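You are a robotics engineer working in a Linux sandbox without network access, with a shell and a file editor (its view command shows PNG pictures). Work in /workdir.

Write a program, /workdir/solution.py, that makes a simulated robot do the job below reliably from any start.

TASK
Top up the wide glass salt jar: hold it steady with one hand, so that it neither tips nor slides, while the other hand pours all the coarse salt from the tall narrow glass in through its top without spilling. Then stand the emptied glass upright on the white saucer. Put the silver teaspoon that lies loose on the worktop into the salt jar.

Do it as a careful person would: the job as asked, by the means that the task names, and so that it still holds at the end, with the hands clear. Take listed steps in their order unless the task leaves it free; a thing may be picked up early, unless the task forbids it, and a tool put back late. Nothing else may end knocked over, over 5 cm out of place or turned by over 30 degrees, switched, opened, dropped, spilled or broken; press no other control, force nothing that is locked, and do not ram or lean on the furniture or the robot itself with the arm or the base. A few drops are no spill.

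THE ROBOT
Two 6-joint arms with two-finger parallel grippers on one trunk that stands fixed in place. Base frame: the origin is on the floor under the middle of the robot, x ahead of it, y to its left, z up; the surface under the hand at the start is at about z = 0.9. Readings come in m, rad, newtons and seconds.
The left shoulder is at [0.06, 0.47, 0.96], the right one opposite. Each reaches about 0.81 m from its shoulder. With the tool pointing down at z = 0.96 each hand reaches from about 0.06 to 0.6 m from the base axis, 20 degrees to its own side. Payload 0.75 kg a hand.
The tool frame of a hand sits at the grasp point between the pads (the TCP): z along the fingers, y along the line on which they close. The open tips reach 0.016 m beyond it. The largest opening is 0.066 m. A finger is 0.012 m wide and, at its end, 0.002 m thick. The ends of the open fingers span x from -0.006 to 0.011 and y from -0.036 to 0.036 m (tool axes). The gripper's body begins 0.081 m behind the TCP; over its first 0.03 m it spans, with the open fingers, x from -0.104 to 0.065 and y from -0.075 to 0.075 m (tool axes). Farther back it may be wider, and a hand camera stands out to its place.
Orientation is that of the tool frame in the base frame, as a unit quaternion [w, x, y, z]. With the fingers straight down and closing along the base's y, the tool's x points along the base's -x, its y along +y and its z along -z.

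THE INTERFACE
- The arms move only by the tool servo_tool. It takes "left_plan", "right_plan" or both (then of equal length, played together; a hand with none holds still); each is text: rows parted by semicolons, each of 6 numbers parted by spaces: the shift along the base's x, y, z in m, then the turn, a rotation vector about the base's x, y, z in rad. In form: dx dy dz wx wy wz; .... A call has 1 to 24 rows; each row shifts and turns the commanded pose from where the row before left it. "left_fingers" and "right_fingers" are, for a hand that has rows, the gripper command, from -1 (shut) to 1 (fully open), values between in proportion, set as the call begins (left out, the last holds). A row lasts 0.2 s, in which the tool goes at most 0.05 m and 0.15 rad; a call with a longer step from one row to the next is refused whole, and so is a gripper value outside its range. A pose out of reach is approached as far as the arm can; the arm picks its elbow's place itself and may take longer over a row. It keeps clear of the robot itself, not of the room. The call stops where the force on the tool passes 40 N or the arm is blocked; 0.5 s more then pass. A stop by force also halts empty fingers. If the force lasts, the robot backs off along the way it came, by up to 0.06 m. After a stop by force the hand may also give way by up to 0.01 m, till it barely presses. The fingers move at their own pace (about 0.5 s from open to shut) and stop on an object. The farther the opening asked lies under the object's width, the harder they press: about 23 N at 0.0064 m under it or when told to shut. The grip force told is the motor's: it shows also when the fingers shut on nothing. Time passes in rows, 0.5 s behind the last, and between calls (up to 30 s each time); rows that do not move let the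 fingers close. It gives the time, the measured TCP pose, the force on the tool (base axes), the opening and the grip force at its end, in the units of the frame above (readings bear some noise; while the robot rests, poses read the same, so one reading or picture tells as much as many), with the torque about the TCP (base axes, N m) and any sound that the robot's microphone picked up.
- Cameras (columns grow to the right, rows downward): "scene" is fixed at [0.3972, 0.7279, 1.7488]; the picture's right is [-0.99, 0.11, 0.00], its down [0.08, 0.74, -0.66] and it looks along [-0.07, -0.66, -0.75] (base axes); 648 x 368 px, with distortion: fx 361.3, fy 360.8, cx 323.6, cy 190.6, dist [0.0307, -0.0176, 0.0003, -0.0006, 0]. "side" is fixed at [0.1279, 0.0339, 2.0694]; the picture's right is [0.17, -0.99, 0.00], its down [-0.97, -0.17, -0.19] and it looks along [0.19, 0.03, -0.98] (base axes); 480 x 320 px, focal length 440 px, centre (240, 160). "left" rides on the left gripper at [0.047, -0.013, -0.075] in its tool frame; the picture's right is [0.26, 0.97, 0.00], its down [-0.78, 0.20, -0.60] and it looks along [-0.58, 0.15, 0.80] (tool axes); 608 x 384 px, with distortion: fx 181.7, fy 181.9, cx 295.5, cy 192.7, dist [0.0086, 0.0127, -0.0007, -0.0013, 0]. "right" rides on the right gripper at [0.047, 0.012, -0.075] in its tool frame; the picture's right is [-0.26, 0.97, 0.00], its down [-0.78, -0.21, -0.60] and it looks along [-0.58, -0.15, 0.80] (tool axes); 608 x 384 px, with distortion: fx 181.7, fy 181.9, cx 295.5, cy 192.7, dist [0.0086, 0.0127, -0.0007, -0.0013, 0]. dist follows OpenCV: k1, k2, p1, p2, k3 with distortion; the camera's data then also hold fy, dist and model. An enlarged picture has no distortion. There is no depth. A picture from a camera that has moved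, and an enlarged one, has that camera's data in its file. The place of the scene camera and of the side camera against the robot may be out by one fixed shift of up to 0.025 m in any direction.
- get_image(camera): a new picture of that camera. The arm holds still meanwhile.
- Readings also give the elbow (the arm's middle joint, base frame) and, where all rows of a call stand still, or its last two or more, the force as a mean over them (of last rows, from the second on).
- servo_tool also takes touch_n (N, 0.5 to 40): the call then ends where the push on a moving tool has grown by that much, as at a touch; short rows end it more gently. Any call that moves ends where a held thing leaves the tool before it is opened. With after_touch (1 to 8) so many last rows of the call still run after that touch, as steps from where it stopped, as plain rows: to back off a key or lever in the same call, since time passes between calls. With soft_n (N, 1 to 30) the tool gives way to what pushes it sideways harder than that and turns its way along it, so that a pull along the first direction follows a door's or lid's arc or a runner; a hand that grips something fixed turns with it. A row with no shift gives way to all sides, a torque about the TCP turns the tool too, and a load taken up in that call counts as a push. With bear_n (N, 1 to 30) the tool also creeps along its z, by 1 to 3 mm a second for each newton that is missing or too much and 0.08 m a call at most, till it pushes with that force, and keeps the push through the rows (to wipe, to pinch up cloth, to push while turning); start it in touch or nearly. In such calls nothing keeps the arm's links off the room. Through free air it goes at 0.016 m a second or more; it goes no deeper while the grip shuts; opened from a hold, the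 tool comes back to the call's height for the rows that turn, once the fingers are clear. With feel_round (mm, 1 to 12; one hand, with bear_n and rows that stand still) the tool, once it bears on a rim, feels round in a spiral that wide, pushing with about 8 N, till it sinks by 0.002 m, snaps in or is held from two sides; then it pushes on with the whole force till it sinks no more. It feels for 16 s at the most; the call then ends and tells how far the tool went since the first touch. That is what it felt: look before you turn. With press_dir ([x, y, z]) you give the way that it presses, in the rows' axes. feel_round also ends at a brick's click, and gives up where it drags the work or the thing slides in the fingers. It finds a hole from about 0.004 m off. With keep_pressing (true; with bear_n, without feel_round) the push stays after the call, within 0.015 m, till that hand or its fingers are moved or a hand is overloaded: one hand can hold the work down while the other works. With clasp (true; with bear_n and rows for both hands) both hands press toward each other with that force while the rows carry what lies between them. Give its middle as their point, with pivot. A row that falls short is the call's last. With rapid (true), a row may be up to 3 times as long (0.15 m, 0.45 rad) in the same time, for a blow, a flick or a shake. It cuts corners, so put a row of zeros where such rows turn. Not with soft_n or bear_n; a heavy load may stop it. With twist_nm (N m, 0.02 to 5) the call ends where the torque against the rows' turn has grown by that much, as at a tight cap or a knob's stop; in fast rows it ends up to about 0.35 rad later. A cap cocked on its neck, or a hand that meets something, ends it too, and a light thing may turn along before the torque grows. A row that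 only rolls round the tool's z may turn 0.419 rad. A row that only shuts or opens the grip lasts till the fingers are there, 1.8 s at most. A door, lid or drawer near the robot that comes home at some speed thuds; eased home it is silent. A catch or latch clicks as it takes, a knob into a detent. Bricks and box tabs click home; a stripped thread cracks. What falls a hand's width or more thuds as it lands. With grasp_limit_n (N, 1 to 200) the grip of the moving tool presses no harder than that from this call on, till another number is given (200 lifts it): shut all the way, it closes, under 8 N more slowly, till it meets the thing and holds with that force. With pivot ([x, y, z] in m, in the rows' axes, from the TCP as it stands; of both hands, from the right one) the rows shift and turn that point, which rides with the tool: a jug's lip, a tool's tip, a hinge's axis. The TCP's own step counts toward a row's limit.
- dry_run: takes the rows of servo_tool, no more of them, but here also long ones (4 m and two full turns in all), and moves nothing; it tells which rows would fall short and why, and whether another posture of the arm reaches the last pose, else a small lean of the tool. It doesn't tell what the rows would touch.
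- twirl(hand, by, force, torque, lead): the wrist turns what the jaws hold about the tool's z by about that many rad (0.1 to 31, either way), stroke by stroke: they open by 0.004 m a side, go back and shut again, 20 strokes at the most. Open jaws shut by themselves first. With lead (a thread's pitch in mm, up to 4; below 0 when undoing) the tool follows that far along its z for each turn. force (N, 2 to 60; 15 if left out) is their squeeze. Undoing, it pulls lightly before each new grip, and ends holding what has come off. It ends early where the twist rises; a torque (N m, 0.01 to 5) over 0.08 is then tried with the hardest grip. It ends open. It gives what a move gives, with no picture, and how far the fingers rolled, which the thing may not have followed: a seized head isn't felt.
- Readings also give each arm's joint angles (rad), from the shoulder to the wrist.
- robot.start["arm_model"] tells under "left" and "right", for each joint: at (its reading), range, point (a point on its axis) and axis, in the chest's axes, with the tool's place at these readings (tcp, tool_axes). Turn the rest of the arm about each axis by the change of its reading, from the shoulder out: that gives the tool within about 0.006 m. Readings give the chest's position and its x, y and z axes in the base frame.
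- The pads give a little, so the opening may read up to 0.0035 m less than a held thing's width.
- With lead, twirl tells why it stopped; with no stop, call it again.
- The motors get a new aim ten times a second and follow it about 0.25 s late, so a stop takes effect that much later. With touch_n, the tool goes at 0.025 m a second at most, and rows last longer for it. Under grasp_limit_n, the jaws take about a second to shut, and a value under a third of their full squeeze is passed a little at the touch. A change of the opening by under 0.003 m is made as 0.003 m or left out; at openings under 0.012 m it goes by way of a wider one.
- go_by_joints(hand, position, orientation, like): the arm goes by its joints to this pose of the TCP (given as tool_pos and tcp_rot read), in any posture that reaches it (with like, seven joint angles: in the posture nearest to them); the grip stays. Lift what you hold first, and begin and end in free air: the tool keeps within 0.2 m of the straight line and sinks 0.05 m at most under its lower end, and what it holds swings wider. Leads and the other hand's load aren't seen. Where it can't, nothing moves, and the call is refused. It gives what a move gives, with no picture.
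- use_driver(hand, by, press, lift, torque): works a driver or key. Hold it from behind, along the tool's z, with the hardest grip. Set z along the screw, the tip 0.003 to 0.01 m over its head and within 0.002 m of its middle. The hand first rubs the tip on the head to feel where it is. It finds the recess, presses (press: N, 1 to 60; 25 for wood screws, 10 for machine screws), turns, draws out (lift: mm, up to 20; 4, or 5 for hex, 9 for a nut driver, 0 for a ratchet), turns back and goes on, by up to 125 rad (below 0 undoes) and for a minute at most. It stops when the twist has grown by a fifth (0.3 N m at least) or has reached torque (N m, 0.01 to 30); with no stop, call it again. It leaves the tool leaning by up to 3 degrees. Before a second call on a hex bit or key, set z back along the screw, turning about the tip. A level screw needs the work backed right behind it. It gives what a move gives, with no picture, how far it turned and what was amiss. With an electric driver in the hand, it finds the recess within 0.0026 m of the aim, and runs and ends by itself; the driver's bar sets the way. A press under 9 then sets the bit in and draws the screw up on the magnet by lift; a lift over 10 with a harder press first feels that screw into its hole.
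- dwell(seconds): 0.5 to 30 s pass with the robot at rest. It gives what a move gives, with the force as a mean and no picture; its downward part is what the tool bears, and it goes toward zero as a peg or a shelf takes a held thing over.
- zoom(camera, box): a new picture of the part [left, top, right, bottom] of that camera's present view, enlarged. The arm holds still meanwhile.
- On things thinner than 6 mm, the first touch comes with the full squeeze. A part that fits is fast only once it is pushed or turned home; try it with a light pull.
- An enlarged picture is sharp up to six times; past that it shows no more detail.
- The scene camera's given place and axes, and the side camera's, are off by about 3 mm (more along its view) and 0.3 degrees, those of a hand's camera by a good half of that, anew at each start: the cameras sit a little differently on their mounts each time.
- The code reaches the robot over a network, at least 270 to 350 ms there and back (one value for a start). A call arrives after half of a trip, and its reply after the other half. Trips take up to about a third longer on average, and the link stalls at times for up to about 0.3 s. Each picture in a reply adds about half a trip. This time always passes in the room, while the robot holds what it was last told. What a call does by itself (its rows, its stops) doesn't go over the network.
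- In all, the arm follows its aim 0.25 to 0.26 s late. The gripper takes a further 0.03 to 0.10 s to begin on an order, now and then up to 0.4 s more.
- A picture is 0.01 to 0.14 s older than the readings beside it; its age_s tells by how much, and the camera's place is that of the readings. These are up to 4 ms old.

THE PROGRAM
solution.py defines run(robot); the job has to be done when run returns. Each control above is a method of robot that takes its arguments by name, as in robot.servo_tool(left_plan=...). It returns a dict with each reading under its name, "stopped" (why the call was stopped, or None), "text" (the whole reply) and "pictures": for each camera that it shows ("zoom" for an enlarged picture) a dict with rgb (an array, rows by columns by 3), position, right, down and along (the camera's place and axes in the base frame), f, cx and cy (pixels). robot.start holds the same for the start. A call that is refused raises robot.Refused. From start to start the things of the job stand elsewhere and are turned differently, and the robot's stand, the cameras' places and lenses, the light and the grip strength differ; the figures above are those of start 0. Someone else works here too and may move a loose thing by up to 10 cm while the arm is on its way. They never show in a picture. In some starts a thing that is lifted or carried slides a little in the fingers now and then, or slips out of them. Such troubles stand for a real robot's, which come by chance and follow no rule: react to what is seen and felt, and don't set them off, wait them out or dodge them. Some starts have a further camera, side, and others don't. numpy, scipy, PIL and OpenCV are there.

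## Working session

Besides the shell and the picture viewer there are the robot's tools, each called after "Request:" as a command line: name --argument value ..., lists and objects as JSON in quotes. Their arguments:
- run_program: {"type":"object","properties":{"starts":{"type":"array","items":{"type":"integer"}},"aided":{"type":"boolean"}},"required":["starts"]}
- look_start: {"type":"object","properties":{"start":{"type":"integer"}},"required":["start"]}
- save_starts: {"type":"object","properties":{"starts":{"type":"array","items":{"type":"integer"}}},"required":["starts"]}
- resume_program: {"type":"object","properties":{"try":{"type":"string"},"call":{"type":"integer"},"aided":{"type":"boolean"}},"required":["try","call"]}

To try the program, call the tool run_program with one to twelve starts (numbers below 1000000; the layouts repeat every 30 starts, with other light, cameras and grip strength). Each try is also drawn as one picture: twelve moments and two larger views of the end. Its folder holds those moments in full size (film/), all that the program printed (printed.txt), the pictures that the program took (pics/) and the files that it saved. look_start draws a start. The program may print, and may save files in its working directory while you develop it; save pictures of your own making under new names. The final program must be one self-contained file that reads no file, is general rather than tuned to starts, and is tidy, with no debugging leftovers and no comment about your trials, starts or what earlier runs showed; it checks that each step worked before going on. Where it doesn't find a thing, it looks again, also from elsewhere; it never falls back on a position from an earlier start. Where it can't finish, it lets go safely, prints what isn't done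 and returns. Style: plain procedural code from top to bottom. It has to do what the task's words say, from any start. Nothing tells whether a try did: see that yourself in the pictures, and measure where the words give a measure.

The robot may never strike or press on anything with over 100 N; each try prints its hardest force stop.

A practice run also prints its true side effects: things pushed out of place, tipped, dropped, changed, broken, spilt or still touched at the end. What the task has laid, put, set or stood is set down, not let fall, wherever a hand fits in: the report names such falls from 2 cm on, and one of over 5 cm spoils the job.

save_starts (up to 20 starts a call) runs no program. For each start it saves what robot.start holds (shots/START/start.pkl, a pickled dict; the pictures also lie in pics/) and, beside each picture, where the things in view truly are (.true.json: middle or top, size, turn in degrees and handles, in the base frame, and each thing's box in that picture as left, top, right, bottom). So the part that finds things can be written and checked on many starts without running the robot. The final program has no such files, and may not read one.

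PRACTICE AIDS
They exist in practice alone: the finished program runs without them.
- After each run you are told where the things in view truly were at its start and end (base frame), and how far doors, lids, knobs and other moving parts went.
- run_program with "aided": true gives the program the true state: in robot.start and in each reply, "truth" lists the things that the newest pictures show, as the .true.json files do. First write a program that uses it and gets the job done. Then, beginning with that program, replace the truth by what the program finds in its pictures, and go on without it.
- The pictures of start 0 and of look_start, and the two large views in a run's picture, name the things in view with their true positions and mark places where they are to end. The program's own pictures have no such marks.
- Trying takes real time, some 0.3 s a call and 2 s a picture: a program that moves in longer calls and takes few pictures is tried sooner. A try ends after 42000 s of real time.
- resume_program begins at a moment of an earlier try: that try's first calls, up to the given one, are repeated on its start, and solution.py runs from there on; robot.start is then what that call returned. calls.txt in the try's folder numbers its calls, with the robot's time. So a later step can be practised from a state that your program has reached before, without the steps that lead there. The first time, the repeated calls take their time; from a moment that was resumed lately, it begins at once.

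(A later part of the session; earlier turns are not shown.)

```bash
    if holds(world, "right", "glass"):
        return shot


def graininess(world, shot):
    """Share of the lower part of the held glass in which a shot shows the edges of grains."""
    points = carry_points(held_pose(world, "right"),
                          combinations([-0.012], np.linspace(-0.014, 0.014, 30), np.linspace(0.014, 0.034, 30)))
    slope = np.hypot(*np.gradient(cv2.GaussianBlur(shot["light"], (0, 0), 1.5)))
    return (sample(slope, to_pixels(shot, camera_pose(world, shot), points)) > 0.008).mean()


def carry_glass(robot, world, foot, heading):
    """Carry the glass, upright, till its foot is at this place."""
    def postures(settings):
        return inverse(world["arm"]["right"], *tool_for(world["grip"]["right"], settings[..., :3], about(2, settings[..., 3])))

    world["way out"].pop("right", None)
    lacking = TOP + 0.022 - held_pose(world, "right")[0][2]
    if lacking > 0.004 and not (go_straight(robot, world, "right", raised(tool_pose(world, "right"), lacking))
                                and check_grip(robot, world)):
        return False
    place, axes = held_pose(world, "right")
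    path = find_route(world, "right", np.r_[place, heading_of(axes)], np.r_[foot, heading], postures,
                      np.array([0.08, 0.08, 0.1, 0.3]))
    return path is not None and follow(robot, world, "right", path, 0.5) and bool(check_grip(robot, world))


def hold_jar(robot, world):
    """Pinch the jar's rim with the left hand, where that leaves room for the pour."""
    plan = plan_hold(world)
    if plan is None:
        return False
    offset, axes = plan["hold"][0] - world["things"]["jar"][0], plan["hold"][1]

    def hold(share):
        return off_rim((world["things"]["jar"][0] + offset, axes), share)

    set_fingers(robot, world, "left", RIM_OPENING)
    if not (come_to(robot, world, "left", "jar", hold(1))
            and go_straight(robot, world, "left", hold(0.55), 0.25, 0.003)
            and close_look(world, snap(robot, world, "left"), "jar")
            and go_straight(robot, world, "left", hold(0), 0.2, 0.0025)):
        return False
    world["holding"]["left"] = "jar"
    set_fingers(robot, world, "left", 0, force=10)
    return holds(world, "left", "jar") and close_look(world, snap(robot, world, "left"), "jar")


def tip_glass(robot, world):
    """Tip the glass over the jar, aiming anew at each pause, and bring it upright again; True if it went all the way."""
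    path, stage = None, 0
    for goal, pace in ((5, 0.5), (7, 0.15), (8, 0.15), (8, 0.15)):
        plan = plan_pour(world, stage)
        if plan is None or not holds(world, "left", "jar"):
            break
        path = plan[1]
        if not (follow(robot, world, "right", path[stage:goal + 1], pace) and check_grip(robot, world)):
            break
        stage = goal
    tilt = np.arccos(held_pose(world, "right")[1][2, 2])
    if path is not None and holds(world, "right", "glass"):
        follow(robot, world, "right", path[:max(1, np.searchsorted(POUR[:, 0], tilt))][::-1], 0.6)
    return tilt > POUR[-1, 0] - 8 * DEG


def pour_salt(robot, world):
    """Take the glass, hold the jar, and pour till the glass is empty."""
    if not (holds(world, "right", "glass") or take_glass(robot, world, plan_grasp(world))):
        return False
    plan = hold_jar(robot, world) and plan_pour(world, 0)
    if not plan:
        return False
    foot = pour_poses(world["things"]["jar"][0], *plan[0][:, None])[0][0]
    if not (carry_glass(robot, world, foot, plan[0][0]) and tip_glass(robot, world)):
        return False
    shot = check_grip(robot, world)
    if not shot or graininess(world, shot) > 1.4:
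        return False
    let_go(robot, world, "left")
    return True


def set_glass_down(robot, world, foot, heading):
    """Lower the glass, which hangs over this place, till it stands; let go and draw back."""
    pose = tool_for(world["grip"]["right"], foot, about(2, heading))
    if not (go_straight(robot, world, "right", raised(pose, 0.02), within=0.0025)
            and go_straight(robot, world, "right", raised(pose, 0.007), 0.15)
            and sink_to_touch(robot, world, "right", 0.025)):
        return False
    world["things"]["glass"] = standing(np.r_[held_pose(world, "right")[0][:2], heading], foot[2])
    world["way out"]["right"] = backed_off(tool_pose(world, "right"), STAND_OFF)
    let_go(robot, world, "right")
    return True


def bring_glass_over(robot, world, foot):
    """Carry the glass till it hangs over a place to stand; return its heading there, or None."""
    cost, joints = side_approaches(world, world["grip"]["right"], foot)
    best = (cost + 0.3 * posture_distance(joints, true_joints(world, "right"))).argmin()
    if cost[best] < 40 and carry_glass(robot, world, foot + 0.035 * UP, HEADINGS[best]):
        return HEADINGS[best]


def stand_glass(robot, world):
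    """Stand the emptied glass on the saucer."""
    go_to_viewpoint(robot, world, "left", ((0.42, 0.2, 1.12), (-95, 70, 0)))
    if not (holds(world, "right", "glass") or take_glass(robot, world, plan_regrasp(world))):
        return False
    look_round(robot, world, ["left"])
    saucer = world["things"]["saucer"]
    heading = bring_glass_over(robot, world, saucer[0] + SAUCER_WELL * UP)
    if heading is None:
        return False
    look_round(robot, world, ["left"])
    if has_moved(saucer, world["things"]["saucer"]) or not set_glass_down(robot, world, saucer[0] + SAUCER_WELL * UP, heading):
        return False
    world["loose"].remove("glass")
    upright = close_look(world, look_round(robot, world, ["right"])[0], "glass")
    if not upright or np.linalg.norm((world["things"]["glass"][0] - world["things"]["saucer"][0])[:2]) > 0.02:
        world["loose"].add("glass")
        return False
    world["loose"].remove("saucer")
    go_to_viewpoint(robot, world, "right", PARKED)
    return True
E
cat > parts/85_spoonjob.py <<'E'


# ---------------------------------------------------------------- the spoon

def take_spoon(robot, world):
    """Pinch the spoon's handle and lift it."""
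    grip = plan_spoon(world)
    if grip is None:
        return False

    def grasp(height):
        return raised(tool_for(grip, *world["things"]["spoon"]), height)

    set_fingers(robot, world, "left", SPOON_OPENING)
    if not (come_to(robot, world, "left", "spoon", grasp(0.05))
            and go_straight(robot, world, "left", grasp(0.02), within=0.0025)
            and close_look(world, snap(robot, world, "left"), "spoon")
            and go_straight(robot, world, "left", grasp(0.005), 0.15, 0.003)
            and sink_to_touch(robot, world, "left", 0.014)
            and grip_thing(robot, world, "left", "spoon")):
        return False
    return go_straight(robot, world, "left", world["way out"].pop("left"), 0.25) and holds(world, "left", "spoon")


def put_spoon(robot, world):
    """Lay the spoon into the jar."""
    if not (holds(world, "left", "spoon") or take_spoon(robot, world)):
        return False
    jar = world["things"]["jar"]
    cost, over, inside = best_way_in(world, world["grip"]["left"])
    if cost > 40 or not travel(robot, world, "left", over):
        return False
    look_round(robot, world, HANDS)
    if has_moved(jar, world["things"]["jar"]) or not settle(robot, world, "left", over, 0.003):
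        return False
    world["way out"]["left"] = over
    if not (go_straight(robot, world, "left", raised(inside, 0.03), 0.3, 0.004)
            and go_straight(robot, world, "left", inside, 0.12) and holds(world, "left", "spoon")):
        return False
    let_go(robot, world, "left")
    go_to_viewpoint(robot, world, "left", PARKED)
    shots = look_round(robot, world)
    setting, fit = search(world, shots, "spoon", jar[0][:2] - 0.2, jar[0][:2] + 0.2)
    if fit > FOUND + 0.1:
        world["things"]["spoon"] = standing(setting)
    return "spoon" not in world["things"]


# ---------------------------------------------------------------- the job

def put_back(robot, world):
    """Set the glass or the spoon down where it was taken from."""
    if holds(world, "right", "glass"):
        foot = world["taken from"]["glass"][0]
        heading = bring_glass_over(robot, world, foot)
        if heading is not None:
            set_glass_down(robot, world, foot, heading)
    if holds(world, "left", "spoon"):
        pose = tool_for(world["grip"]["left"], *world["taken from"]["spoon"])
        if (travel(robot, world, "left", raised(pose, 0.05)) and go_straight(robot, world, "left", raised(pose, 0.007), 0.2)
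                and sink_to_touch(robot, world, "left", 0.016)):
            world["things"]["spoon"], world["way out"]["left"] = world["taken from"]["spoon"], raised(pose, 0.05)
            let_go(robot, world, "left")


def draw_back(robot, world):
    """Draw both hands away from the work; only a glass or spoon that is still gripped stays in them."""
    for hand, name in (("left", "spoon"), ("right", "glass")):
        if not holds(world, hand, name):
            if world["holding"][hand] == name and name not in world["things"]:
                world["things"][name] = standing(np.r_[held_pose(world, hand)[0][:2], 0])
                world["way out"].setdefault(hand, backed_off(tool_pose(world, hand), STAND_OFF))
            let_go(robot, world, hand)
        elif name == "spoon" and hand in world["way out"]:
            go_straight(robot, world, hand, world["way out"].pop(hand))


def recover(robot, world, thorough):
    """After a step went wrong: draw back and look again; if `thorough`, with empty hands and from elsewhere."""
    draw_back(robot, world)
    if world["things"]:
        look_round(robot, world, HANDS)
    if thorough:
        put_back(robot, world)
        if not any(world["holding"].values()):
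            shots = tour(robot, world, LOOKOUTS)
            find_things(world, shots + sum(picture_worktop(robot, world).values(), []))


def new_world(start):
    world = {"arm": {hand: read_arm(start, hand) for hand in HANDS}, "joints": {}, "opening": {},
             "sag": dict.fromkeys(HANDS, SAG), "calibration": np.zeros(len(CALIBRATION_SPREAD)), "survey": {},
             "things": {}, "loose": {"jar", "glass", "saucer", "spoon"}, "clutter": clutter_distances(True),
             "holding": dict.fromkeys(HANDS), "load": dict.fromkeys(HANDS, NO_LOAD),
             "grip": {}, "way out": {}, "taken from": {}}
    take_readings(world, start)
    world["aim"] = dict(world["joints"])
    world["overview"] = {camera: make_shot(world, camera, picture)
                         for camera, picture in start["pictures"].items() if camera not in HANDS}
    return world


def carry_out(robot, world, step, needs):
    """Try a step till it has worked; False if it doesn't."""
    for attempt in range(ATTEMPTS):
        try:
            if attempt and step is not survey:
                recover(robot, world, thorough=attempt % 2 == 0)
            if set(needs) <= set(world["things"]) | set(world["holding"].values()) and step(robot, world):
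                return True
        except robot.Refused as refusal:
            print("A call was refused:", refusal)
    return False


ATTEMPTS = 6


def run(robot):
    world = new_world(robot.start)
    steps = [(survey, (), "find the jar, the glass, the saucer and the teaspoon"),
             (pour_salt, ("glass", "jar", "saucer"), "pour the salt into the jar"),
             (stand_glass, ("glass", "saucer"), "stand the glass on the saucer"),
             (put_spoon, ("spoon", "jar"), "put the teaspoon into the jar")]
    while steps and carry_out(robot, world, *steps[0][:2]):
        steps.pop(0)
    if steps:
        draw_back(robot, world)
        put_back(robot, world)
        for hand in HANDS:
            if not world["holding"][hand]:
                go_to_viewpoint(robot, world, hand, PARKED)
        print("Not done:", "; ".join(step[2] for step in steps))
    else:
        print("Done: the salt is in the jar, the glass on the saucer and the teaspoon in the jar.")
E
sed -i 's/world\["grip"\], true_joints(world, "right")/world["grip"]["right"], true_joints(world, "right")/; s/pour_options(world, world\["grip"\], None)/pour_options(world, world["grip"]["right"], None)/' parts/60_plan.py
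sed -i 's/^STAND_OFF = .*/&\nRIM_OPENING = 0.034/' parts/60_plan.py
cat > dev/wrap.py <<'E'


# ================= dev wrapper
import pickle, time, traceback
LOG = []
WORLD = []
NO_SIDE = False
_new_world = new_world
def new_world(start):
    if NO_SIDE: start = {**start, 'pictures': {k: v for k, v in start['pictures'].items() if k != 'side'}}
    w = _new_world(start); WORLD.append(w); return w
def _snapshot():
    if not WORLD: return {}
    w = WORLD[0]
    return {k: (dict(w[k]) if isinstance(w[k], dict) else w[k]) for k in ('calibration', 'aim', 'things', 'sag', 'load', 'grip', 'holding') if k in w}
def mark(*a):
    LOG.append(('mark', {'text': ' '.join(str(x) for x in a)}, {}, _snapshot()))
class Proxy:
    def __init__(self, robot):
        self.robot = robot; self.start = robot.start; self.Refused = robot.Refused
        LOG.append(('start', {}, robot.start, {}))
    def __getattr__(self, name):
        def call(**k):
            r = getattr(self.robot, name)(**k)
            LOG.append((name, k, r, _snapshot()))
            if r.get('stopped') or 'out of reach' in r.get('text', ''): print('  [%d] STOP %s %s' % (len(LOG) - 1, r.get('stopped'), r['text'][:100].replace('\n', ' ')))
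            return r
        return call
def _traced(name, show=lambda a, r: r, loud=lambda r: False):
    f = globals()[name]
    def g(*a, **k):
        r = f(*a, **k)
        mark(name, *[x for x in a if isinstance(x, str)], '->', show(a, r))
        if loud(r): print('  [%d] %s' % (len(LOG) - 1, LOG[-1][1]['text']))
        return r
    globals()[name] = g
for _n in ('take_glass', 'hold_jar', 'come_to', 'carry_glass', 'set_glass_down', 'take_spoon', 'sink_to_touch', 'travel', 'close_look', 'tip_glass', 'grip_thing', 'survey', 'pour_salt', 'stand_glass', 'put_spoon'):
    _traced(_n, loud=lambda r: not r)
for _n in ('set_fingers', 'graininess', 'recover'):
    _traced(_n)
_traced('search', lambda a, r: '%s %.2f' % (np.round(r[0], 4), r[1]))
_traced('best_of', lambda a, r: '%s %.2f' % (np.round(r[0] * 1000).astype(int), r[1]))
_traced('plan_grasp', lambda a, r: r and '%.1f h%.0f pitch %.0f' % (r['cost'], r['heading'] / DEG, np.arcsin(-r['grip'][1][2, 2]) / DEG), lambda r: r is None)
_traced('plan_hold', lambda a, r: r and '%.1f' % r['cost'], lambda r: r is None)
_traced('plan_pour', lambda a, r: r and str(np.round(r[0] / [DEG, 1, DEG, 1])), lambda r: r is None)
_traced('plan_spoon', lambda a, r: r is not None, lambda r: r is None)
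_run = run
def run(robot):
    try:
        _run(Proxy(robot))
    except Exception:
        traceback.print_exc()
    mark('end')
    pickle.dump(LOG, open('log.pkl', 'wb'))
E
python3 - <<'E'
p='/workdir/dev/off.py'; s=open(p).read()
s=s.replace("    r0=R_(); r0.start=L[0][2]\n    world=new_world(r0)","    world=new_world(L[0][2])")
s=s.replace("s['zoomed']=c=='zoom';","s['rgb']=np.asarray(p['rgb']); s['zoomed']=c=='zoom';")
open(p,'w').write(s)
E
./build.sh; cd dev; cat > d1.py <<'E'
from off import *
for run in sys.argv[1:]:
    L,world,shots=load(run)
    n=[i for i,e in enumerate(L) if e[0]=='mark' and e[1]['text'].startswith('search')][0]
    S=[s for i,s in shots.items() if isinstance(i,int) and i<n and (s['zoomed'] or s['camera'] in HANDS)]
    T=S[-1]['truth']
    for label,use in (('all',S),('noside',[s for s in S if s['camera']!='side'])):
        world['things']={}; out=[]
        for name in ('saucer','jar','glass','spoon'):
            t=time.time(); st,f=search(world,use,name,(0.22,-0.52),(0.72,0.54)); world['things'][name]=standing(st)
            out+=['|',name,'%.2f'%f,np.round((st[:2]-T[name]['centre'][:2])*1000) if name in T else '?','%.0f'%((st[2]/DEG-T[name]['yaw']+180)%360-180) if name=='spoon' and name in T else '']
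        print(run,label,*out,'%.0fs'%(time.time()-t))
E
python3 d1.py 007_start1 007_start3
```

```text
1462 solution.py
007_start1 all | saucer 0.90 [ 0. -2.]  | jar 0.82 [ 5. -1.]  | glass 0.82 [ 1. -4.]  | spoon 0.73 [ 7. -2.] 0 17s
007_start1 noside | saucer 0.89 [ 0. -1.]  | jar 0.80 [ 6. -1.]  | glass 0.80 [ 2. -4.]  | spoon 0.64 [ 6. -2.] 0 15s
007_start3 all | saucer 0.85 [8. 8.]  | jar 0.80 [ 1. 10.]  | glass 0.81 [3. 9.]  | spoon 0.73 [-5.  9.] 1 17s
007_start3 noside | saucer 0.81 [8. 9.]  | jar 0.79 [ 1. 10.]  | glass 0.80 [3. 9.]  | spoon 0.70 [-5.  9.] 2 14s
```

Request:
run_program --starts '[1,2,5,19]' --aided true

```text
start 1: the program ran to its end; ended at 352 s after 145 calls; force stops 0; side effects: none; picture: runs/008_start1/film.png
truly, at the start (base frame, m): salt jar middle [0.335, 0.172, 0.959], turned 21.0 degrees; beer glass middle [0.499, -0.251, 0.963], turned 30.0 degrees; saucer middle [0.298, -0.284, 0.907], turned 60.0 degrees; long teaspoon middle [0.385, 0.362, 0.904], turned -63.0 degrees; oven function knob middle [0.262, -0.623, 0.8], turned to 0.0 degrees (shut 0.0, open 180.0); dishwasher start button middle [0.238, -0.359, 0.783], slid to -0.0 (shut 0.0, open 0.002); washer programme dial middle [0.192, 0.641, 0.793], turned to 0.0 degrees (shut 0.0, open 270.0); oven temperature knob middle [0.262, -0.693, 0.8], turned to 0.0 degrees (shut 0.0, open 275.0); slotted turner middle [0.635, -0.475, 0.951], turned -49.0 degrees; dishwasher half load button middle [0.238, -0.261, 0.783], slid to -0.0 (shut 0.0, open 0.002); saucepan middle [0.451, -0.802, 0.967], turned 75.0 degrees
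truly, at the end (base frame, m): salt jar middle [0.337, 0.174, 0.959], turned 20.0 degrees; beer glass middle [0.3, -0.285, 0.969], turned 24.0 degrees; saucer middle [0.298, -0.284, 0.907], turned 60.0 degrees; long teaspoon middle [0.338, 0.173, 0.963], turned 78.0 degrees; dishwasher delay button middle [0.238, -0.224, 0.783], slid to -0.0 (shut 0.0, open 0.002); dishwasher half load button middle [0.238, -0.261, 0.783], slid to -0.0 (shut 0.0, open 0.002); dishwasher power button middle [0.238, 0.113, 0.783], slid to -0.0 (shut 0.0, open 0.002); dishwasher start button middle [0.238, -0.359, 0.783], slid to -0.0 (shut 0.0, open 0.002); dishwasher eco button middle [0.238, 0.069, 0.783], slid to -0.0 (shut 0.0, open 0.002); dishwasher auto button middle [0.238, 0.037, 0.783], slid to -0.0 (shut 0.0, open 0.002); dishwasher quick button middle [0.238, -0.027, 0.783], slid to -0.0 (shut 0.0, open 0.002); dishwasher intensive button middle [0.238, 0.005, 0.783], slid to -0.0 (shut 0.0, open 0.002)
truly, parts that move: oven function knob turns from 0 (shut) to 180 (open) degrees: 0 at the start, 0 to 0 on the way, 0 at the end; dishwasher start button slides from 0 (shut) to 2 (open) mm: -0 at the start, -0 to -0 on the way, -0 at the end; washer programme dial turns from 0 (shut) to 270 (open) degrees: 0 at the start, 0 to 0 on the way, 0 at the end; oven temperature knob turns from 0 (shut) to 275 (open) degrees: 0 at the start, 0 to 0 on the way, 0 at the end; dishwasher half load button slides from 0 (shut) to 2 (open) mm: -0 at the start, -0 to -0 on the way, -0 at the end; dishwasher power button slides from 0 (shut) to 2 (open) mm: -0 at the start, -0 to -0 on the way, -0 at the end; dishwasher eco button slides from 0 (shut) to 2 (open) mm: -0 at the start,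 -0 to -0 on the way, -0 at the end; dishwasher auto button slides from 0 (shut) to 2 (open) mm: -0 at the start, -0 to -0 on the way, -0 at the end
  [197] come_to left spoon -> False
  [198] take_spoon -> False
  [199] put_spoon -> False
Done: the salt is in the jar, the glass on the saucer and the teaspoon in the jar.

start 2: the program ran to its end; ended at 776 s after 347 calls; force stops 1, the hardest at 40 N; side effects: none; picture: runs/008_start2/film.png
truly, at the start (base frame, m): salt jar middle [0.517, 0.174, 0.959], turned 51.0 degrees; beer glass middle [0.602, -0.208, 0.963], turned -125.0 degrees; saucer middle [0.372, -0.179, 0.907], turned 149.0 degrees; long teaspoon middle [0.373, 0.292, 0.904], turned 113.0 degrees; washer spin speed button middle [0.25, 0.478, 0.776], slid to -0.0 (shut 0.0, open 0.002); washer extra rinse button middle [0.25, 0.512, 0.776], slid to -0.0 (shut 0.0, open 0.002); oven function knob middle [0.312, -0.623, 0.8], turned to 0.0 degrees (shut 0.0, open 180.0); dishwasher start button middle [0.288, -0.359, 0.783], slid to -0.0 (shut 0.0, open 0.002); washer temperature button middle [0.25, 0.546, 0.776], slid to -0.0 (shut 0.0, open 0.002); washer start button middle [0.25, 0.384, 0.776], slid to -0.0 (shut 0.0, open 0.002); washer programme dial middle [0.242, 0.641, 0.793], turned to 0.0 degrees (shut 0.0, open 270.0); oven temperature knob middle [0.312, -0.693, 0.8], turned to 0.0 degrees (shut 0.0, open 275.0)
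truly, at the end (base frame, m): salt jar middle [0.534, 0.166, 0.959], turned 57.0 degrees; beer glass middle [0.371, -0.181, 0.969], turned -122.0 degrees; saucer middle [0.372, -0.179, 0.907], turned 149.0 degrees; long teaspoon middle [0.534, 0.163, 0.97], turned 118.0 degrees; dishwasher delay button middle [0.288, -0.224, 0.783], slid to -0.0 (shut 0.0, open 0.002); dishwasher half load button middle [0.288, -0.261, 0.783], slid to -0.0 (shut 0.0, open 0.002); dishwasher eco button middle [0.288, 0.069, 0.783], slid to -0.0 (shut 0.0, open 0.002); dishwasher auto button middle [0.288, 0.037, 0.783], slid to -0.0 (shut 0.0, open 0.002); dishwasher start button middle [0.288, -0.359, 0.783], slid to -0.0 (shut 0.0, open 0.002); dishwasher intensive button middle [0.288, 0.005, 0.783], slid to -0.0 (shut 0.0, open 0.002); dishwasher quick button middle [0.288, -0.027, 0.783], slid to -0.0 (shut 0.0, open 0.002)
truly, parts that move: washer spin speed button slides from 0 (shut) to 2 (open) mm: -0 at the start, -0 to -0 on the way, -0 at the end; washer extra rinse button slides from 0 (shut) to 2 (open) mm: -0 at the start, -0 to -0 on the way, -0 at the end; oven function knob turns from 0 (shut) to 180 (open) degrees: 0 at the start, 0 to 0 on the way, 0 at the end; dishwasher start button slides from 0 (shut) to 2 (open) mm: -0 at the start, -0 to -0 on the way, -0 at the end; washer temperature button slides from 0 (shut) to 2 (open) mm: -0 at the start, -0 to -0 on the way, -0 at the end; washer start button slides from 0 (shut) to 2 (open) mm: -0 at the start, -0 to -0 on the way, -0 at the end; washer programme dial turns from 0 (shut) to 270 (open) degrees: 0 at the start, 0 to 0 on the way, 0 at the end; oven temperature knob turns from 0 (shut) to 275 (open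) degrees: 0 at the start, 0 to 0 on the way, 0 at the end
  [116] carry_glass -> False
  [117] pour_salt -> False
  [150] carry_glass -> False
  [151] pour_salt -> False
  [282] carry_glass -> False
  [283] pour_salt -> False
  [315] carry_glass -> False
  [316] pour_salt -> False
  [469] STOP stopped in row 5 (right hand): the force on the tool passed its limit at 40 N (the readings are from after the stop); the commanded pose is now the measured one time: 636.7 left_tool_pos: [0.5906, 0.1626, 1.0163] left_tcp_rot: [0.337, 0.629, -0.624, 0.319] left
  [533] come_to left spoon -> False
  [534] take_spoon -> False
  [535] put_spoon -> False
Done: the salt is in the jar, the glass on the saucer and the teaspoon in the jar.

start 5: the program ran to its end; ended at 647 s after 283 calls; force stops 0; side effects: none; picture: runs/008_start5/film.png
truly, at the start (base frame, m): salt jar middle [0.297, -0.048, 0.959], turned 171.0 degrees; beer glass middle [0.544, -0.068, 0.963], turned -98.0 degrees; saucer middle [0.414, -0.292, 0.907], turned 95.0 degrees; long teaspoon middle [0.508, 0.163, 0.904], turned -20.0 degrees; washer spin speed button middle [0.2, 0.478, 0.776], slid to -0.0 (shut 0.0, open 0.002); washer extra rinse button middle [0.2, 0.512, 0.776], slid to -0.0 (shut 0.0, open 0.002); washer temperature button middle [0.2, 0.546, 0.776], slid to -0.0 (shut 0.0, open 0.002); washer start button middle [0.2, 0.384, 0.776], slid to -0.0 (shut 0.0, open 0.002); washer programme dial middle [0.192, 0.641, 0.793], turned to 0.0 degrees (shut 0.0, open 270.0); slotted turner middle [0.635, -0.475, 0.951], turned -49.0 degrees; saucepan middle [0.451, -0.802, 0.967], turned 75.0 degrees
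truly, at the end (base frame, m): salt jar middle [0.302, -0.048, 0.959], turned 176.0 degrees; beer glass middle [0.413, -0.288, 0.969], turned -146.0 degrees; saucer middle [0.414, -0.292, 0.907], turned 95.0 degrees; long teaspoon middle [0.381, 0.082, 0.904], turned 15.0 degrees; dishwasher delay button middle [0.238, -0.224, 0.783], slid to -0.0 (shut 0.0, open 0.002); dishwasher power button middle [0.238, 0.113, 0.783], slid to -0.0 (shut 0.0, open 0.002); dishwasher eco button middle [0.238, 0.069, 0.783], slid to -0.0 (shut 0.0, open 0.002); washer start button middle [0.2, 0.384, 0.776], slid to -0.0 (shut 0.0, open 0.002); dishwasher quick button middle [0.238, -0.027, 0.783], slid to -0.0 (shut 0.0, open 0.002); dishwasher auto button middle [0.238, 0.037, 0.783], slid to -0.0 (shut 0.0, open 0.002); dishwasher intensive button middle [0.238, 0.005, 0.783], slid to -0.0 (shut 0.0, open 0.002); washer spin speed button middle [0.2, 0.478, 0.776], slid to -0.0 (shut 0.0, open 0.002); washer extra rinse button middle [0.2, 0.512, 0.776], slid to -0.0 (shut 0.0, open 0.002)
truly, parts that move: washer spin speed button slides from 0 (shut) to 2 (open) mm: -0 at the start, -0 to -0 on the way, -0 at the end; washer extra rinse button slides from 0 (shut) to 2 (open) mm: -0 at the start, -0 to -0 on the way, -0 at the end; washer temperature button slides from 0 (shut) to 2 (open) mm: -0 at the start, -0 to -0 on the way, -0 at the end; washer start button slides from 0 (shut) to 2 (open) mm: -0 at the start, -0 to -0 on the way, -0 at the end; washer programme dial turns from 0 (shut) to 270 (open) degrees: 0 at the start, 0 to 0 on the way, 0 at the end; dishwasher power button slides from 0 (shut) to 2 (open) mm: -0 at the start, -0 to -0 on the way, -0 at the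 end; dishwasher eco button slides from 0 (shut) to 2 (open) mm: -0 at the start, -0 to -0 on the way, -0 at the end; dishwasher auto button slides from 0 (shut) to 2 (open) mm: -0 at the start, -0 to -0 on the way, -0 at the end
  [208] STOP stopped in row 10 (left hand): the held thing left the tool; the commanded pose is now the measured one time: 293.4 left_tool_pos: [0.4118, 0.0486, 1.085] left_tcp_rot: [0.095, -0.165, 0.957, -0.218] left
  [209] travel left -> False
  [210] put_spoon -> False
  [247] grip_thing left spoon -> False
  [248] take_spoon -> False
  [249] put_spoon -> False
  [325] grip_thing left spoon -> False
  [326] take_spoon -> False
  [327] put_spoon -> False
  [364] grip_thing left spoon -> False
  [365] take_spoon -> False
  [366] put_spoon -> False
  [439] grip_thing left spoon -> False
  [440] take_spoon -> False
  [441] put_spoon -> False
  [473] grip_thing left spoon -> False
  [474] take_spoon -> False
  [475] put_spoon -> False
Not done: put the teaspoon into the jar

start 19: the program ran to its end; ended at 582 s after 243 calls; force stops 2, the hardest at 40 N; side effects: spilled 93 ml or g; something was spilt; picture: runs/008_start19/film.png
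truly, at the start (base frame, m): salt jar middle [0.534, -0.089, 0.959], turned 86.0 degrees; beer glass middle [0.547, -0.208, 0.963], turned 1.0 degrees; saucer middle [0.355, -0.179, 0.907], turned -2.0 degrees; long teaspoon middle [0.323, 0.219, 0.904], turned 106.0 degrees; dishwasher start button middle [0.288, -0.409, 0.783], slid to -0.0 (shut 0.0, open 0.002); washer extra rinse button middle [0.25, 0.462, 0.776], slid to -0.0 (shut 0.0, open 0.002); washer temperature button middle [0.25, 0.496, 0.776], slid to -0.0 (shut 0.0, open 0.002); washer spin speed button middle [0.25, 0.428, 0.776], slid to -0.0 (shut 0.0, open 0.002); washer programme dial middle [0.242, 0.59, 0.793], turned to 0.0 degrees (shut 0.0, open 270.0); washer start button middle [0.25, 0.333, 0.776], slid to -0.0 (shut 0.0, open 0.002); dishwasher delay button middle [0.288, -0.274, 0.783], slid to -0.0 (shut 0.0, open 0.002)
truly, at the end (base frame, m): salt jar middle [0.528, -0.082, 0.959], turned 82.0 degrees; beer glass middle [0.358, -0.181, 0.969], turned 56.0 degrees; saucer middle [0.355, -0.179, 0.907], turned -3.0 degrees; long teaspoon middle [0.323, 0.219, 0.904], turned 106.0 degrees; dishwasher delay button middle [0.288, -0.274, 0.783], slid to -0.0 (shut 0.0, open 0.002); dishwasher half load button middle [0.288, -0.311, 0.783], slid to -0.0 (shut 0.0, open 0.002); dishwasher quick button middle [0.288, -0.077, 0.783], slid to -0.0 (shut 0.0, open 0.002); dishwasher power button middle [0.288, 0.063, 0.783], slid to -0.0 (shut 0.0, open 0.002); dishwasher intensive button middle [0.288, -0.045, 0.783], slid to -0.0 (shut 0.0, open 0.002); dishwasher eco button middle [0.288, 0.019, 0.783], slid to -0.0 (shut 0.0, open 0.002); dishwasher auto button middle [0.288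, -0.013, 0.783], slid to -0.0 (shut 0.0, open 0.002); dishwasher start button middle [0.288, -0.409, 0.783], slid to -0.0 (shut 0.0, open 0.002)
truly, parts that move: dishwasher start button slides from 0 (shut) to 2 (open) mm: -0 at the start, -0 to -0 on the way, -0 at the end; washer extra rinse button slides from 0 (shut) to 2 (open) mm: -0 at the start, -0 to -0 on the way, -0 at the end; washer temperature button slides from 0 (shut) to 2 (open) mm: -0 at the start, -0 to -0 on the way, -0 at the end; washer spin speed button slides from 0 (shut) to 2 (open) mm: -0 at the start, -0 to -0 on the way, -0 at the end; washer programme dial turns from 0 (shut) to 270 (open) degrees: 0 at the start, 0 to 0 on the way, 0 at the end; washer start button slides from 0 (shut) to 2 (open) mm: -0 at the start, -0 to -0 on the way, -0 at the end; dishwasher delay button slides from 0 (shut) to 2 (open) mm: -0 at the start, -0 to -0 on the way, -0 at the end; dishwasher power button slides from 0 (shut) to 2 (open) mm: -0 at the start, -0 to -0 on the way, -0 at the end
  [170] STOP stopped in row 4 (right hand): the force on the tool passed its limit at 40 N (the readings are from after the stop); the commanded pose is now the measured one time: 275.8 left_tool_pos: [0.416, 0.2106, 1.1215] left_tcp_rot: [0.113, 0.707, 0.69, -0.102] left_c
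  [171] set_glass_down -> False
  [172] stand_glass -> False
  [200] STOP stopped in row 3 (right hand): the force on the tool passed its limit at 40 N (the readings are from after the stop); the commanded pose is now the measured one time: 295.8 left_tool_pos: [0.4213, 0.1993, 1.116] left_tcp_rot: [0.106, 0.723, 0.674, -0.109] left_
  [201] set_glass_down -> False
  [202] stand_glass -> False
  [324] close_look glass -> False
  [325] stand_glass -> False
  [345] close_look glass -> False
  [346] come_to right glass -> False
  [347] take_glass -> False
  [348] stand_glass -> False
Not done: stand the glass on the saucer; put the teaspoon into the jar
```

```bash
cd /workdir; ls; ls parts dev runs; wc -l parts/*; cat parts/10_head* parts/20_kin* parts/30_cam* parts/40_cal*
```

```text
build.sh
dev
dump.py
montage.py
parts
pics
runs
shots
solution.py
start0
v
dev:
d1.py
d2.py
design.py
e1.py
e2.py
e3.py
est.py
exp2.py
exp3.py
exp_common.py
fake.py
kin.py
layouts.py
lead.py
marks.py
mo.py
mont.py
montage.py
off.py
ov.py
p1.py
p2.py
p3.py
reg.py
show.py
t1.py
t2.py
t3.py
t4.py
t5.py
t6.py
t7.py
t8.py
t9.py
trace.py
wrap.py
x1.py

parts:
10_head.py
20_kin.py
30_cam.py
40_cal.py
50_room.py
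55_move.py
60_plan.py
65_spoon.py
70_see.py
75_survey.py
80_job.py
85_spoonjob.py

runs:
003_start0
004_start0
004_start13
005_start6
006_start1
007_start1
007_start3
008_start1
008_start19
008_start2
008_start5
   16 parts/10_head.py
   80 parts/20_kin.py
   75 parts/30_cam.py
  119 parts/40_cal.py
  142 parts/50_room.py
  154 parts/55_move.py
  157 parts/60_plan.py
   56 parts/65_spoon.py
  140 parts/70_see.py
  111 parts/75_survey.py
  223 parts/80_job.py
  135 parts/85_spoonjob.py
 1408 total
"""Top up the salt jar, stand the emptied glass on the saucer, put the teaspoon into the jar.

Lengths are in metres and angles in radians, in the robot's base frame.  A pose is a pair
(position, axes).  The dict `world` holds all that the program has found out so far.
"""
import cv2
import numpy as np
from scipy import ndimage
from scipy.spatial import cKDTree
from scipy.spatial.transform import Rotation

TOP = 0.9                                   # height of the worktop
HANDS = ("left", "right")
UP = np.array([0.0, 0.0, 1.0])
DEG = np.pi / 180


# ---------------------------------------------------------------- arm geometry

def about(axis, angle):
    """Rotation matrices about the coordinate axis 0, 1 or 2."""
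    angle = np.asarray(angle, float)
    i, j = (axis + 1) % 3, (axis + 2) % 3
    turn = np.zeros(angle.shape + (3, 3))
    turn[..., axis, axis] = 1
    turn[..., i, i] = turn[..., j, j] = np.cos(angle)
    turn[..., j, i] = np.sin(angle)
    turn[..., i, j] = -np.sin(angle)
    return turn


def from_rotvec(vector):
    return Rotation.from_rotvec(vector).as_matrix()


def to_rotvec(turn):
    return Rotation.from_matrix(turn).as_rotvec()


def heading_vector(angle):
    return np.stack([np.cos(angle), np.sin(angle), np.zeros_like(angle)], -1)


def combinations(*choices):
    """One row for each way of taking a value from every list."""
    return np.stack(np.meshgrid(*choices), -1).reshape(-1, len(choices))


def tool_axes(heading, pitch, roll=0.0):
    """Axes of a tool that points along `heading`, `pitch` below the level."""
    return about(2, heading) @ about(1, np.pi / 2 + pitch) @ about(2, roll)


def read_arm(start, hand):
    """Link lengths, joint senses and ranges of one arm, from the robot's own model."""
    model = start["arm_model"][hand]
    used = [i for i, (low, high) in enumerate(model["range"]) if high > low]
    point = np.array(model["point"])[used] + start["chest position"]
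    tcp = np.array(model["tcp"]) + start["chest position"]
    upper, fore = point[2] - point[1], point[4] - point[2]
    sense = np.ones(6)
    sense[[0, 3, 5]] = np.sign(model["axis"][0][2])
    return {"used": used, "sense": sense, "shoulder": point[1],
            "upper": np.linalg.norm(upper), "fore": np.linalg.norm(fore),
            "hand": np.linalg.norm(tcp - point[4]),
            "bend": np.arctan2(upper[0], upper[2]) - model["at"][1],
            "range": np.sort(np.array(model["range"])[used] * sense[:, None], axis=1)}


def forward(arm, joints):
    """Elbow, wrist, TCP and tool axes at these joint angles."""
    waist, shoulder, elbow, fore_roll, wrist_bend, roll = np.moveaxis(joints, -1, 0)
    base = about(2, waist)
    elbow_at = arm["shoulder"] + arm["upper"] * (base @ about(1, shoulder + arm["bend"]))[..., 2]
    forearm = base @ about(1, shoulder + elbow)
    wrist_at = elbow_at + arm["fore"] * forearm[..., 2]
    axes = forearm @ about(2, fore_roll) @ about(1, wrist_bend) @ about(2, roll)
    return elbow_at, wrist_at, wrist_at + arm["hand"] * axes[..., 2], axes


def inverse(arm, position, axes):
    """Joint angles (elbow up) for these poses; NaN where one is out of reach."""
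    wrist = position - arm["hand"] * axes[..., 2] - arm["shoulder"]
    upper, fore = arm["upper"], arm["fore"]
    span = np.linalg.norm(wrist, axis=-1)
    span = np.where((span < upper + fore) & (span > 0.05), span, np.nan)
    waist = np.arctan2(wrist[..., 1], wrist[..., 0])
    lean = np.arccos(wrist[..., 2] / span)
    shoulder = lean - np.arccos((upper**2 + span**2 - fore**2) / (2 * upper * span)) - arm["bend"]
    forearm = lean + np.arccos((fore**2 + span**2 - upper**2) / (2 * fore * span))
    rest = np.swapaxes(about(2, waist) @ about(1, forearm), -1, -2) @ axes
    return np.stack([waist, shoulder, forearm - shoulder,
                     np.arctan2(rest[..., 1, 2], rest[..., 0, 2]),
                     np.arccos(np.clip(rest[..., 2, 2], -1, 1)),
                     np.arctan2(rest[..., 2, 1], -rest[..., 2, 0])], -1)


# ---------------------------------------------------------------- cameras

# The calibration is one vector: for each arm its joints' offsets, for each camera the error
# of its mount (shift, turn), and the shift that the fixed cameras have in common.
OFFSETS = {"left": slice(0, 6), "right": slice(6, 12)}
MOUNTS = {"left": slice(12, 18), "right": slice(18, 24), "scene": slice(24, 30), "side": slice(30, 36)}
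COMMON_SHIFT = slice(36, 39)
CALIBRATION_SPREAD = np.r_[np.tile([0.01, 0.01, 0.01, 0.035, 0.035, 0.045], 2),
                           np.tile([0.002] * 3 + [0.003] * 3, 2),
                           np.tile([0.004] * 3 + [0.006] * 3, 2), [0.012] * 3]
GREENNESS = np.array([-0.7, 1, -0.3], np.float32)


def make_shot(world, camera, picture):
    """A picture with its camera's data and the robot's posture at that time."""
    left, _, right = np.linalg.svd(np.array([picture[k] for k in ("right", "down", "along")]).T)
    rgb = np.asarray(picture["rgb"], np.float32)
    return {"camera": camera, "light": np.log(rgb.mean(-1) + 12), "green": np.log(rgb + 30) @ GREENNESS,
            "place": np.array(picture["position"], float), "axes": left @ right,
            "focal": np.array([picture["f"], picture.get("fy", picture["f"])]),
            "centre": np.array([picture["cx"], picture["cy"]]) - 0.5,
            "dist": np.array(picture.get("dist", np.zeros(5)), float),
            "joints": dict(world["joints"]), "opening": dict(world["opening"])}


def camera_pose(world, shot, calibration=None):
    """Where the camera of a shot truly was."""
    calibration = world["calibration"] if calibration is None else calibration
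    camera = shot["camera"]
    shift, turn = np.split(calibration[MOUNTS[camera]], 2)
    if camera not in HANDS:
        return shot["place"] + shift + calibration[COMMON_SHIFT], from_rotvec(turn) @ shot["axes"]
    joints = shot["joints"][camera]
    _, _, tcp, axes = forward(world["arm"][camera], np.array([joints, joints + calibration[OFFSETS[camera]]]))
    return (tcp[1] + axes[1] @ (axes[0].T @ (shot["place"] - tcp[0]) + shift),
            axes[1] @ from_rotvec(turn) @ axes[0].T @ shot["axes"])


def to_pixels(shot, pose, points):
    """Pixels of points; far outside the picture for those behind or beside the camera."""
    local = (points - pose[0]) @ pose[1]
    ahead = np.hypot(local[..., 0], local[..., 1]) < 2.3 * local[..., 2]
    depth = np.where(ahead, local[..., 2], 1.0)
    x, y = local[..., 0] / depth, local[..., 1] / depth
    if shot["dist"].any():
        k1, k2, p1, p2, k3 = shot["dist"]
        r2 = x * x + y * y
        scale = 1 + r2 * (k1 + r2 * (k2 + r2 * k3))
        x, y = (x * scale + 2 * p1 * x * y + p2 * (r2 + 2 * x * x),
                y * scale + 2 * p2 * x * y + p1 * (r2 + 2 * y * y))
    pixels = np.stack([x, y], -1) * shot["focal"] + shot["centre"]
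    return np.where(ahead[..., None], pixels, -1e4).astype(np.float32)


def pixel_rays(shot, pixels):
    """Unit rays through pixels, in the camera's axes."""
    flat = cv2.undistortPoints(((pixels - shot["centre"]) / shot["focal"]).reshape(-1, 1, 2), np.eye(3), shot["dist"])
    rays = np.concatenate([flat.reshape(pixels.shape), np.ones(pixels.shape[:-1] + (1,))], -1)
    return rays / np.linalg.norm(rays, axis=-1, keepdims=True)


def sample(image, pixels):
    """The image's values at these pixels; 0 outside it."""
    flat = pixels.reshape(-1, 2)
    rows = np.pad(flat, ((0, -len(flat) % 1024), (0, 0))).reshape(-1, 1024, 2)
    values = cv2.remap(image, rows, None, cv2.INTER_LINEAR)
    return values.reshape((-1,) + image.shape[2:])[:len(flat)].reshape(pixels.shape[:-1] + image.shape[2:])


def on_level(pose, rays, height=TOP):
    """Where rays, given in the camera's axes, meet a level plane."""
    along = rays @ pose[1].T
    return pose[0] + along * ((height - pose[0][2]) / along[..., 2:])


# ---------------------------------------------------------------- calibration by the worktop's speckle

CELL = 0.00125                              # one cell of a plan view of the worktop
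PLAN = np.stack(np.meshgrid(np.arange(0.14, 0.82, CELL), np.arange(-0.62, 0.68, CELL), [TOP],
                            indexing="ij"), -1)[:, :, 0].astype(np.float32)
PATCH = 18                                  # half the side of a matched patch, in cells


def blur_within(image, mask, sigma):
    weight = mask.astype(np.float32)
    return cv2.GaussianBlur(image * weight, (0, 0), sigma) / (cv2.GaussianBlur(weight, (0, 0), sigma) + 1e-4)


def plan_view(world, shot):
    """The bare worktop's speckle in a shot, seen from above, and how coarsely each cell is seen."""
    pose = camera_pose(world, shot)
    pixels = to_pixels(shot, pose, PLAN)
    rays = PLAN - pose[0].astype(np.float32)
    coarse = (rays @ pose[1][:, 2]) * np.linalg.norm(rays, axis=-1) / (shot["focal"][0] * (pose[0][2] - TOP))
    seen = (sample(open_view(world, shot), pixels) > 0.99) & (coarse < 0.006)
    if not seen.any():
        return np.zeros(seen.shape, np.float32), np.full(seen.shape, np.inf)
    light = sample(shot["light"], pixels)
    middle = seen & (np.abs(PLAN[..., 0] - 0.47) < 0.2) & (np.abs(PLAN[..., 1]) < 0.45)
    level = np.percentile(light[middle if middle.any() else seen], 40)
    smooth = blur_within(light, seen, 1.0)
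    speckle = smooth - blur_within(light, seen, 6.0)
    foreign = seen & ((smooth > level + 0.85) | (smooth < level - 0.7) | (np.abs(speckle) > 0.55))
    bare = seen & (cv2.dilate(foreign.astype(np.uint8), np.ones((7, 7), np.uint8)) == 0)
    speckle = np.clip(smooth - blur_within(light, bare, 6.0), -0.2, 0.3) * bare
    return speckle, np.where(bare, coarse, np.inf)


def worktop_map(world, camera):
    """The plan views of a fixed camera's survey shots, joined."""
    speckle, finest = np.zeros(PLAN.shape[:2], np.float32), np.full(PLAN.shape[:2], np.inf)
    for shot in world["survey"][camera]:
        view, coarse = plan_view(world, shot)
        better = coarse < finest
        speckle[better], finest[better] = view[better], coarse[better]
    pose = camera_pose(world, shot)
    return {"shot": shot, "pose": pose, "speckle": speckle, "bare": np.isfinite(finest)}


def match_patches(view, bare, chart, reach):
    """Worktop points of a plan view, and where the same speckle lies in a map."""
    cover = cv2.blur((bare & chart["bare"]).astype(np.float32), (2 * PATCH + 1,) * 2)
    wide = PATCH + reach
    usable = np.zeros(bare.shape, bool)
    usable[wide:-wide, wide:-wide] = cover[wide:-wide, wide:-wide] > 0.85
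    step = max(10, int(np.sqrt(usable.sum() / 120)))
    here, there = [], []
    for i, j in np.argwhere(usable[::step, ::step]) * step:
        fit = cv2.matchTemplate(chart["speckle"][i - wide:i + wide + 1, j - wide:j + wide + 1],
                                view[i - PATCH:i + PATCH + 1, j - PATCH:j + PATCH + 1], cv2.TM_CCOEFF_NORMED)
        _, best, _, (b, a) = cv2.minMaxLoc(fit)
        if best < 0.5 or min(a, b) == 0 or max(a, b) == 2 * reach:
            continue
        sides = np.array([fit[[a - 1, a + 1], b], fit[a, [b - 1, b + 1]]])
        bend = 2 * best - sides.sum(1)
        if bend.min() > 0.02:
            peak = np.array([a, b]) - reach + (sides[:, 1] - sides[:, 0]) / (2 * bend)
            here.append(PLAN[i, j])
            there.append(PLAN[i, j] + np.r_[CELL * peak, 0])
    here, there = np.array(here).reshape(-1, 3), np.array(there).reshape(-1, 3)
    apart = np.linalg.norm(here[:, None] - here, axis=-1)
    differ = np.linalg.norm((there - here)[:, None] - (there - here), axis=-1)
    agreed = ((apart < 0.1) & (differ < 0.002 + 0.1 * apart)).sum(1) > np.maximum(3, 0.5 * (apart < 0.1).sum(1))
    return here[agreed], there[agreed]


def link_to_maps(world, shot, reach):
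    """Tie a shot to the fixed cameras by the speckle that both show; return the number of ties."""
    view, coarse = plan_view(world, shot)
    pose = camera_pose(world, shot)
    shot["ties"] = []
    for camera, chart in world["maps"].items():
        if camera != shot["camera"]:
            here, there = match_patches(view, np.isfinite(coarse), chart, reach)
            if len(here) >= 6:
                shot["ties"].append(((here - pose[0]) @ pose[1], chart["shot"],
                                     (there - chart["pose"][0]) @ chart["pose"][1]))
    return sum(len(tie[0]) for tie in shot["ties"])


def tie_gaps(world, shot, calibration=None):
    """How far apart the two rays of each of a shot's ties meet the worktop."""
    pose = camera_pose(world, shot, calibration)
    return np.concatenate([np.zeros((0, 2))] + [
        (on_level(pose, rays) - on_level(camera_pose(world, other, calibration), other_rays))[:, :2]
        for rays, other, other_rays in shot["ties"]])


def fit_calibration(world):
    """The calibration under which all ties close best (reweighted Gauss-Newton steps)."""
    count = len(CALIBRATION_SPREAD)
    for tolerance in (0.02, 0.006, 0.002, 0.001):
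        now = world["calibration"]
        normal, slope = np.eye(count), now / CALIBRATION_SPREAD
        for shot in world["tied"]:
            gaps = tie_gaps(world, shot)
            weight = 20 / (len(gaps) + 20) / (1 + (gaps**2).sum(1) / tolerance**2) / 0.001**2
            change = np.array([(tie_gaps(world, shot, now + 0.01 * step) - gaps).ravel() / 0.01
                               for step in np.diag(CALIBRATION_SPREAD)])
            normal += (change * np.repeat(weight, 2)) @ change.T
            slope += (change * np.repeat(weight, 2)) @ gaps.ravel()
        world["calibration"] = now - np.linalg.solve(normal, slope) * CALIBRATION_SPREAD


def calibrate(world, shots, reaches):
    """Add shots to the calibration, matching them anew with ever smaller search ranges."""
    world["tied"] += shots
    for reach in reaches:
        world["maps"] = {camera: worktop_map(world, camera) for camera in world["survey"]}
        for shot in shots:
            link_to_maps(world, shot, reach)
        fit_calibration(world)
```

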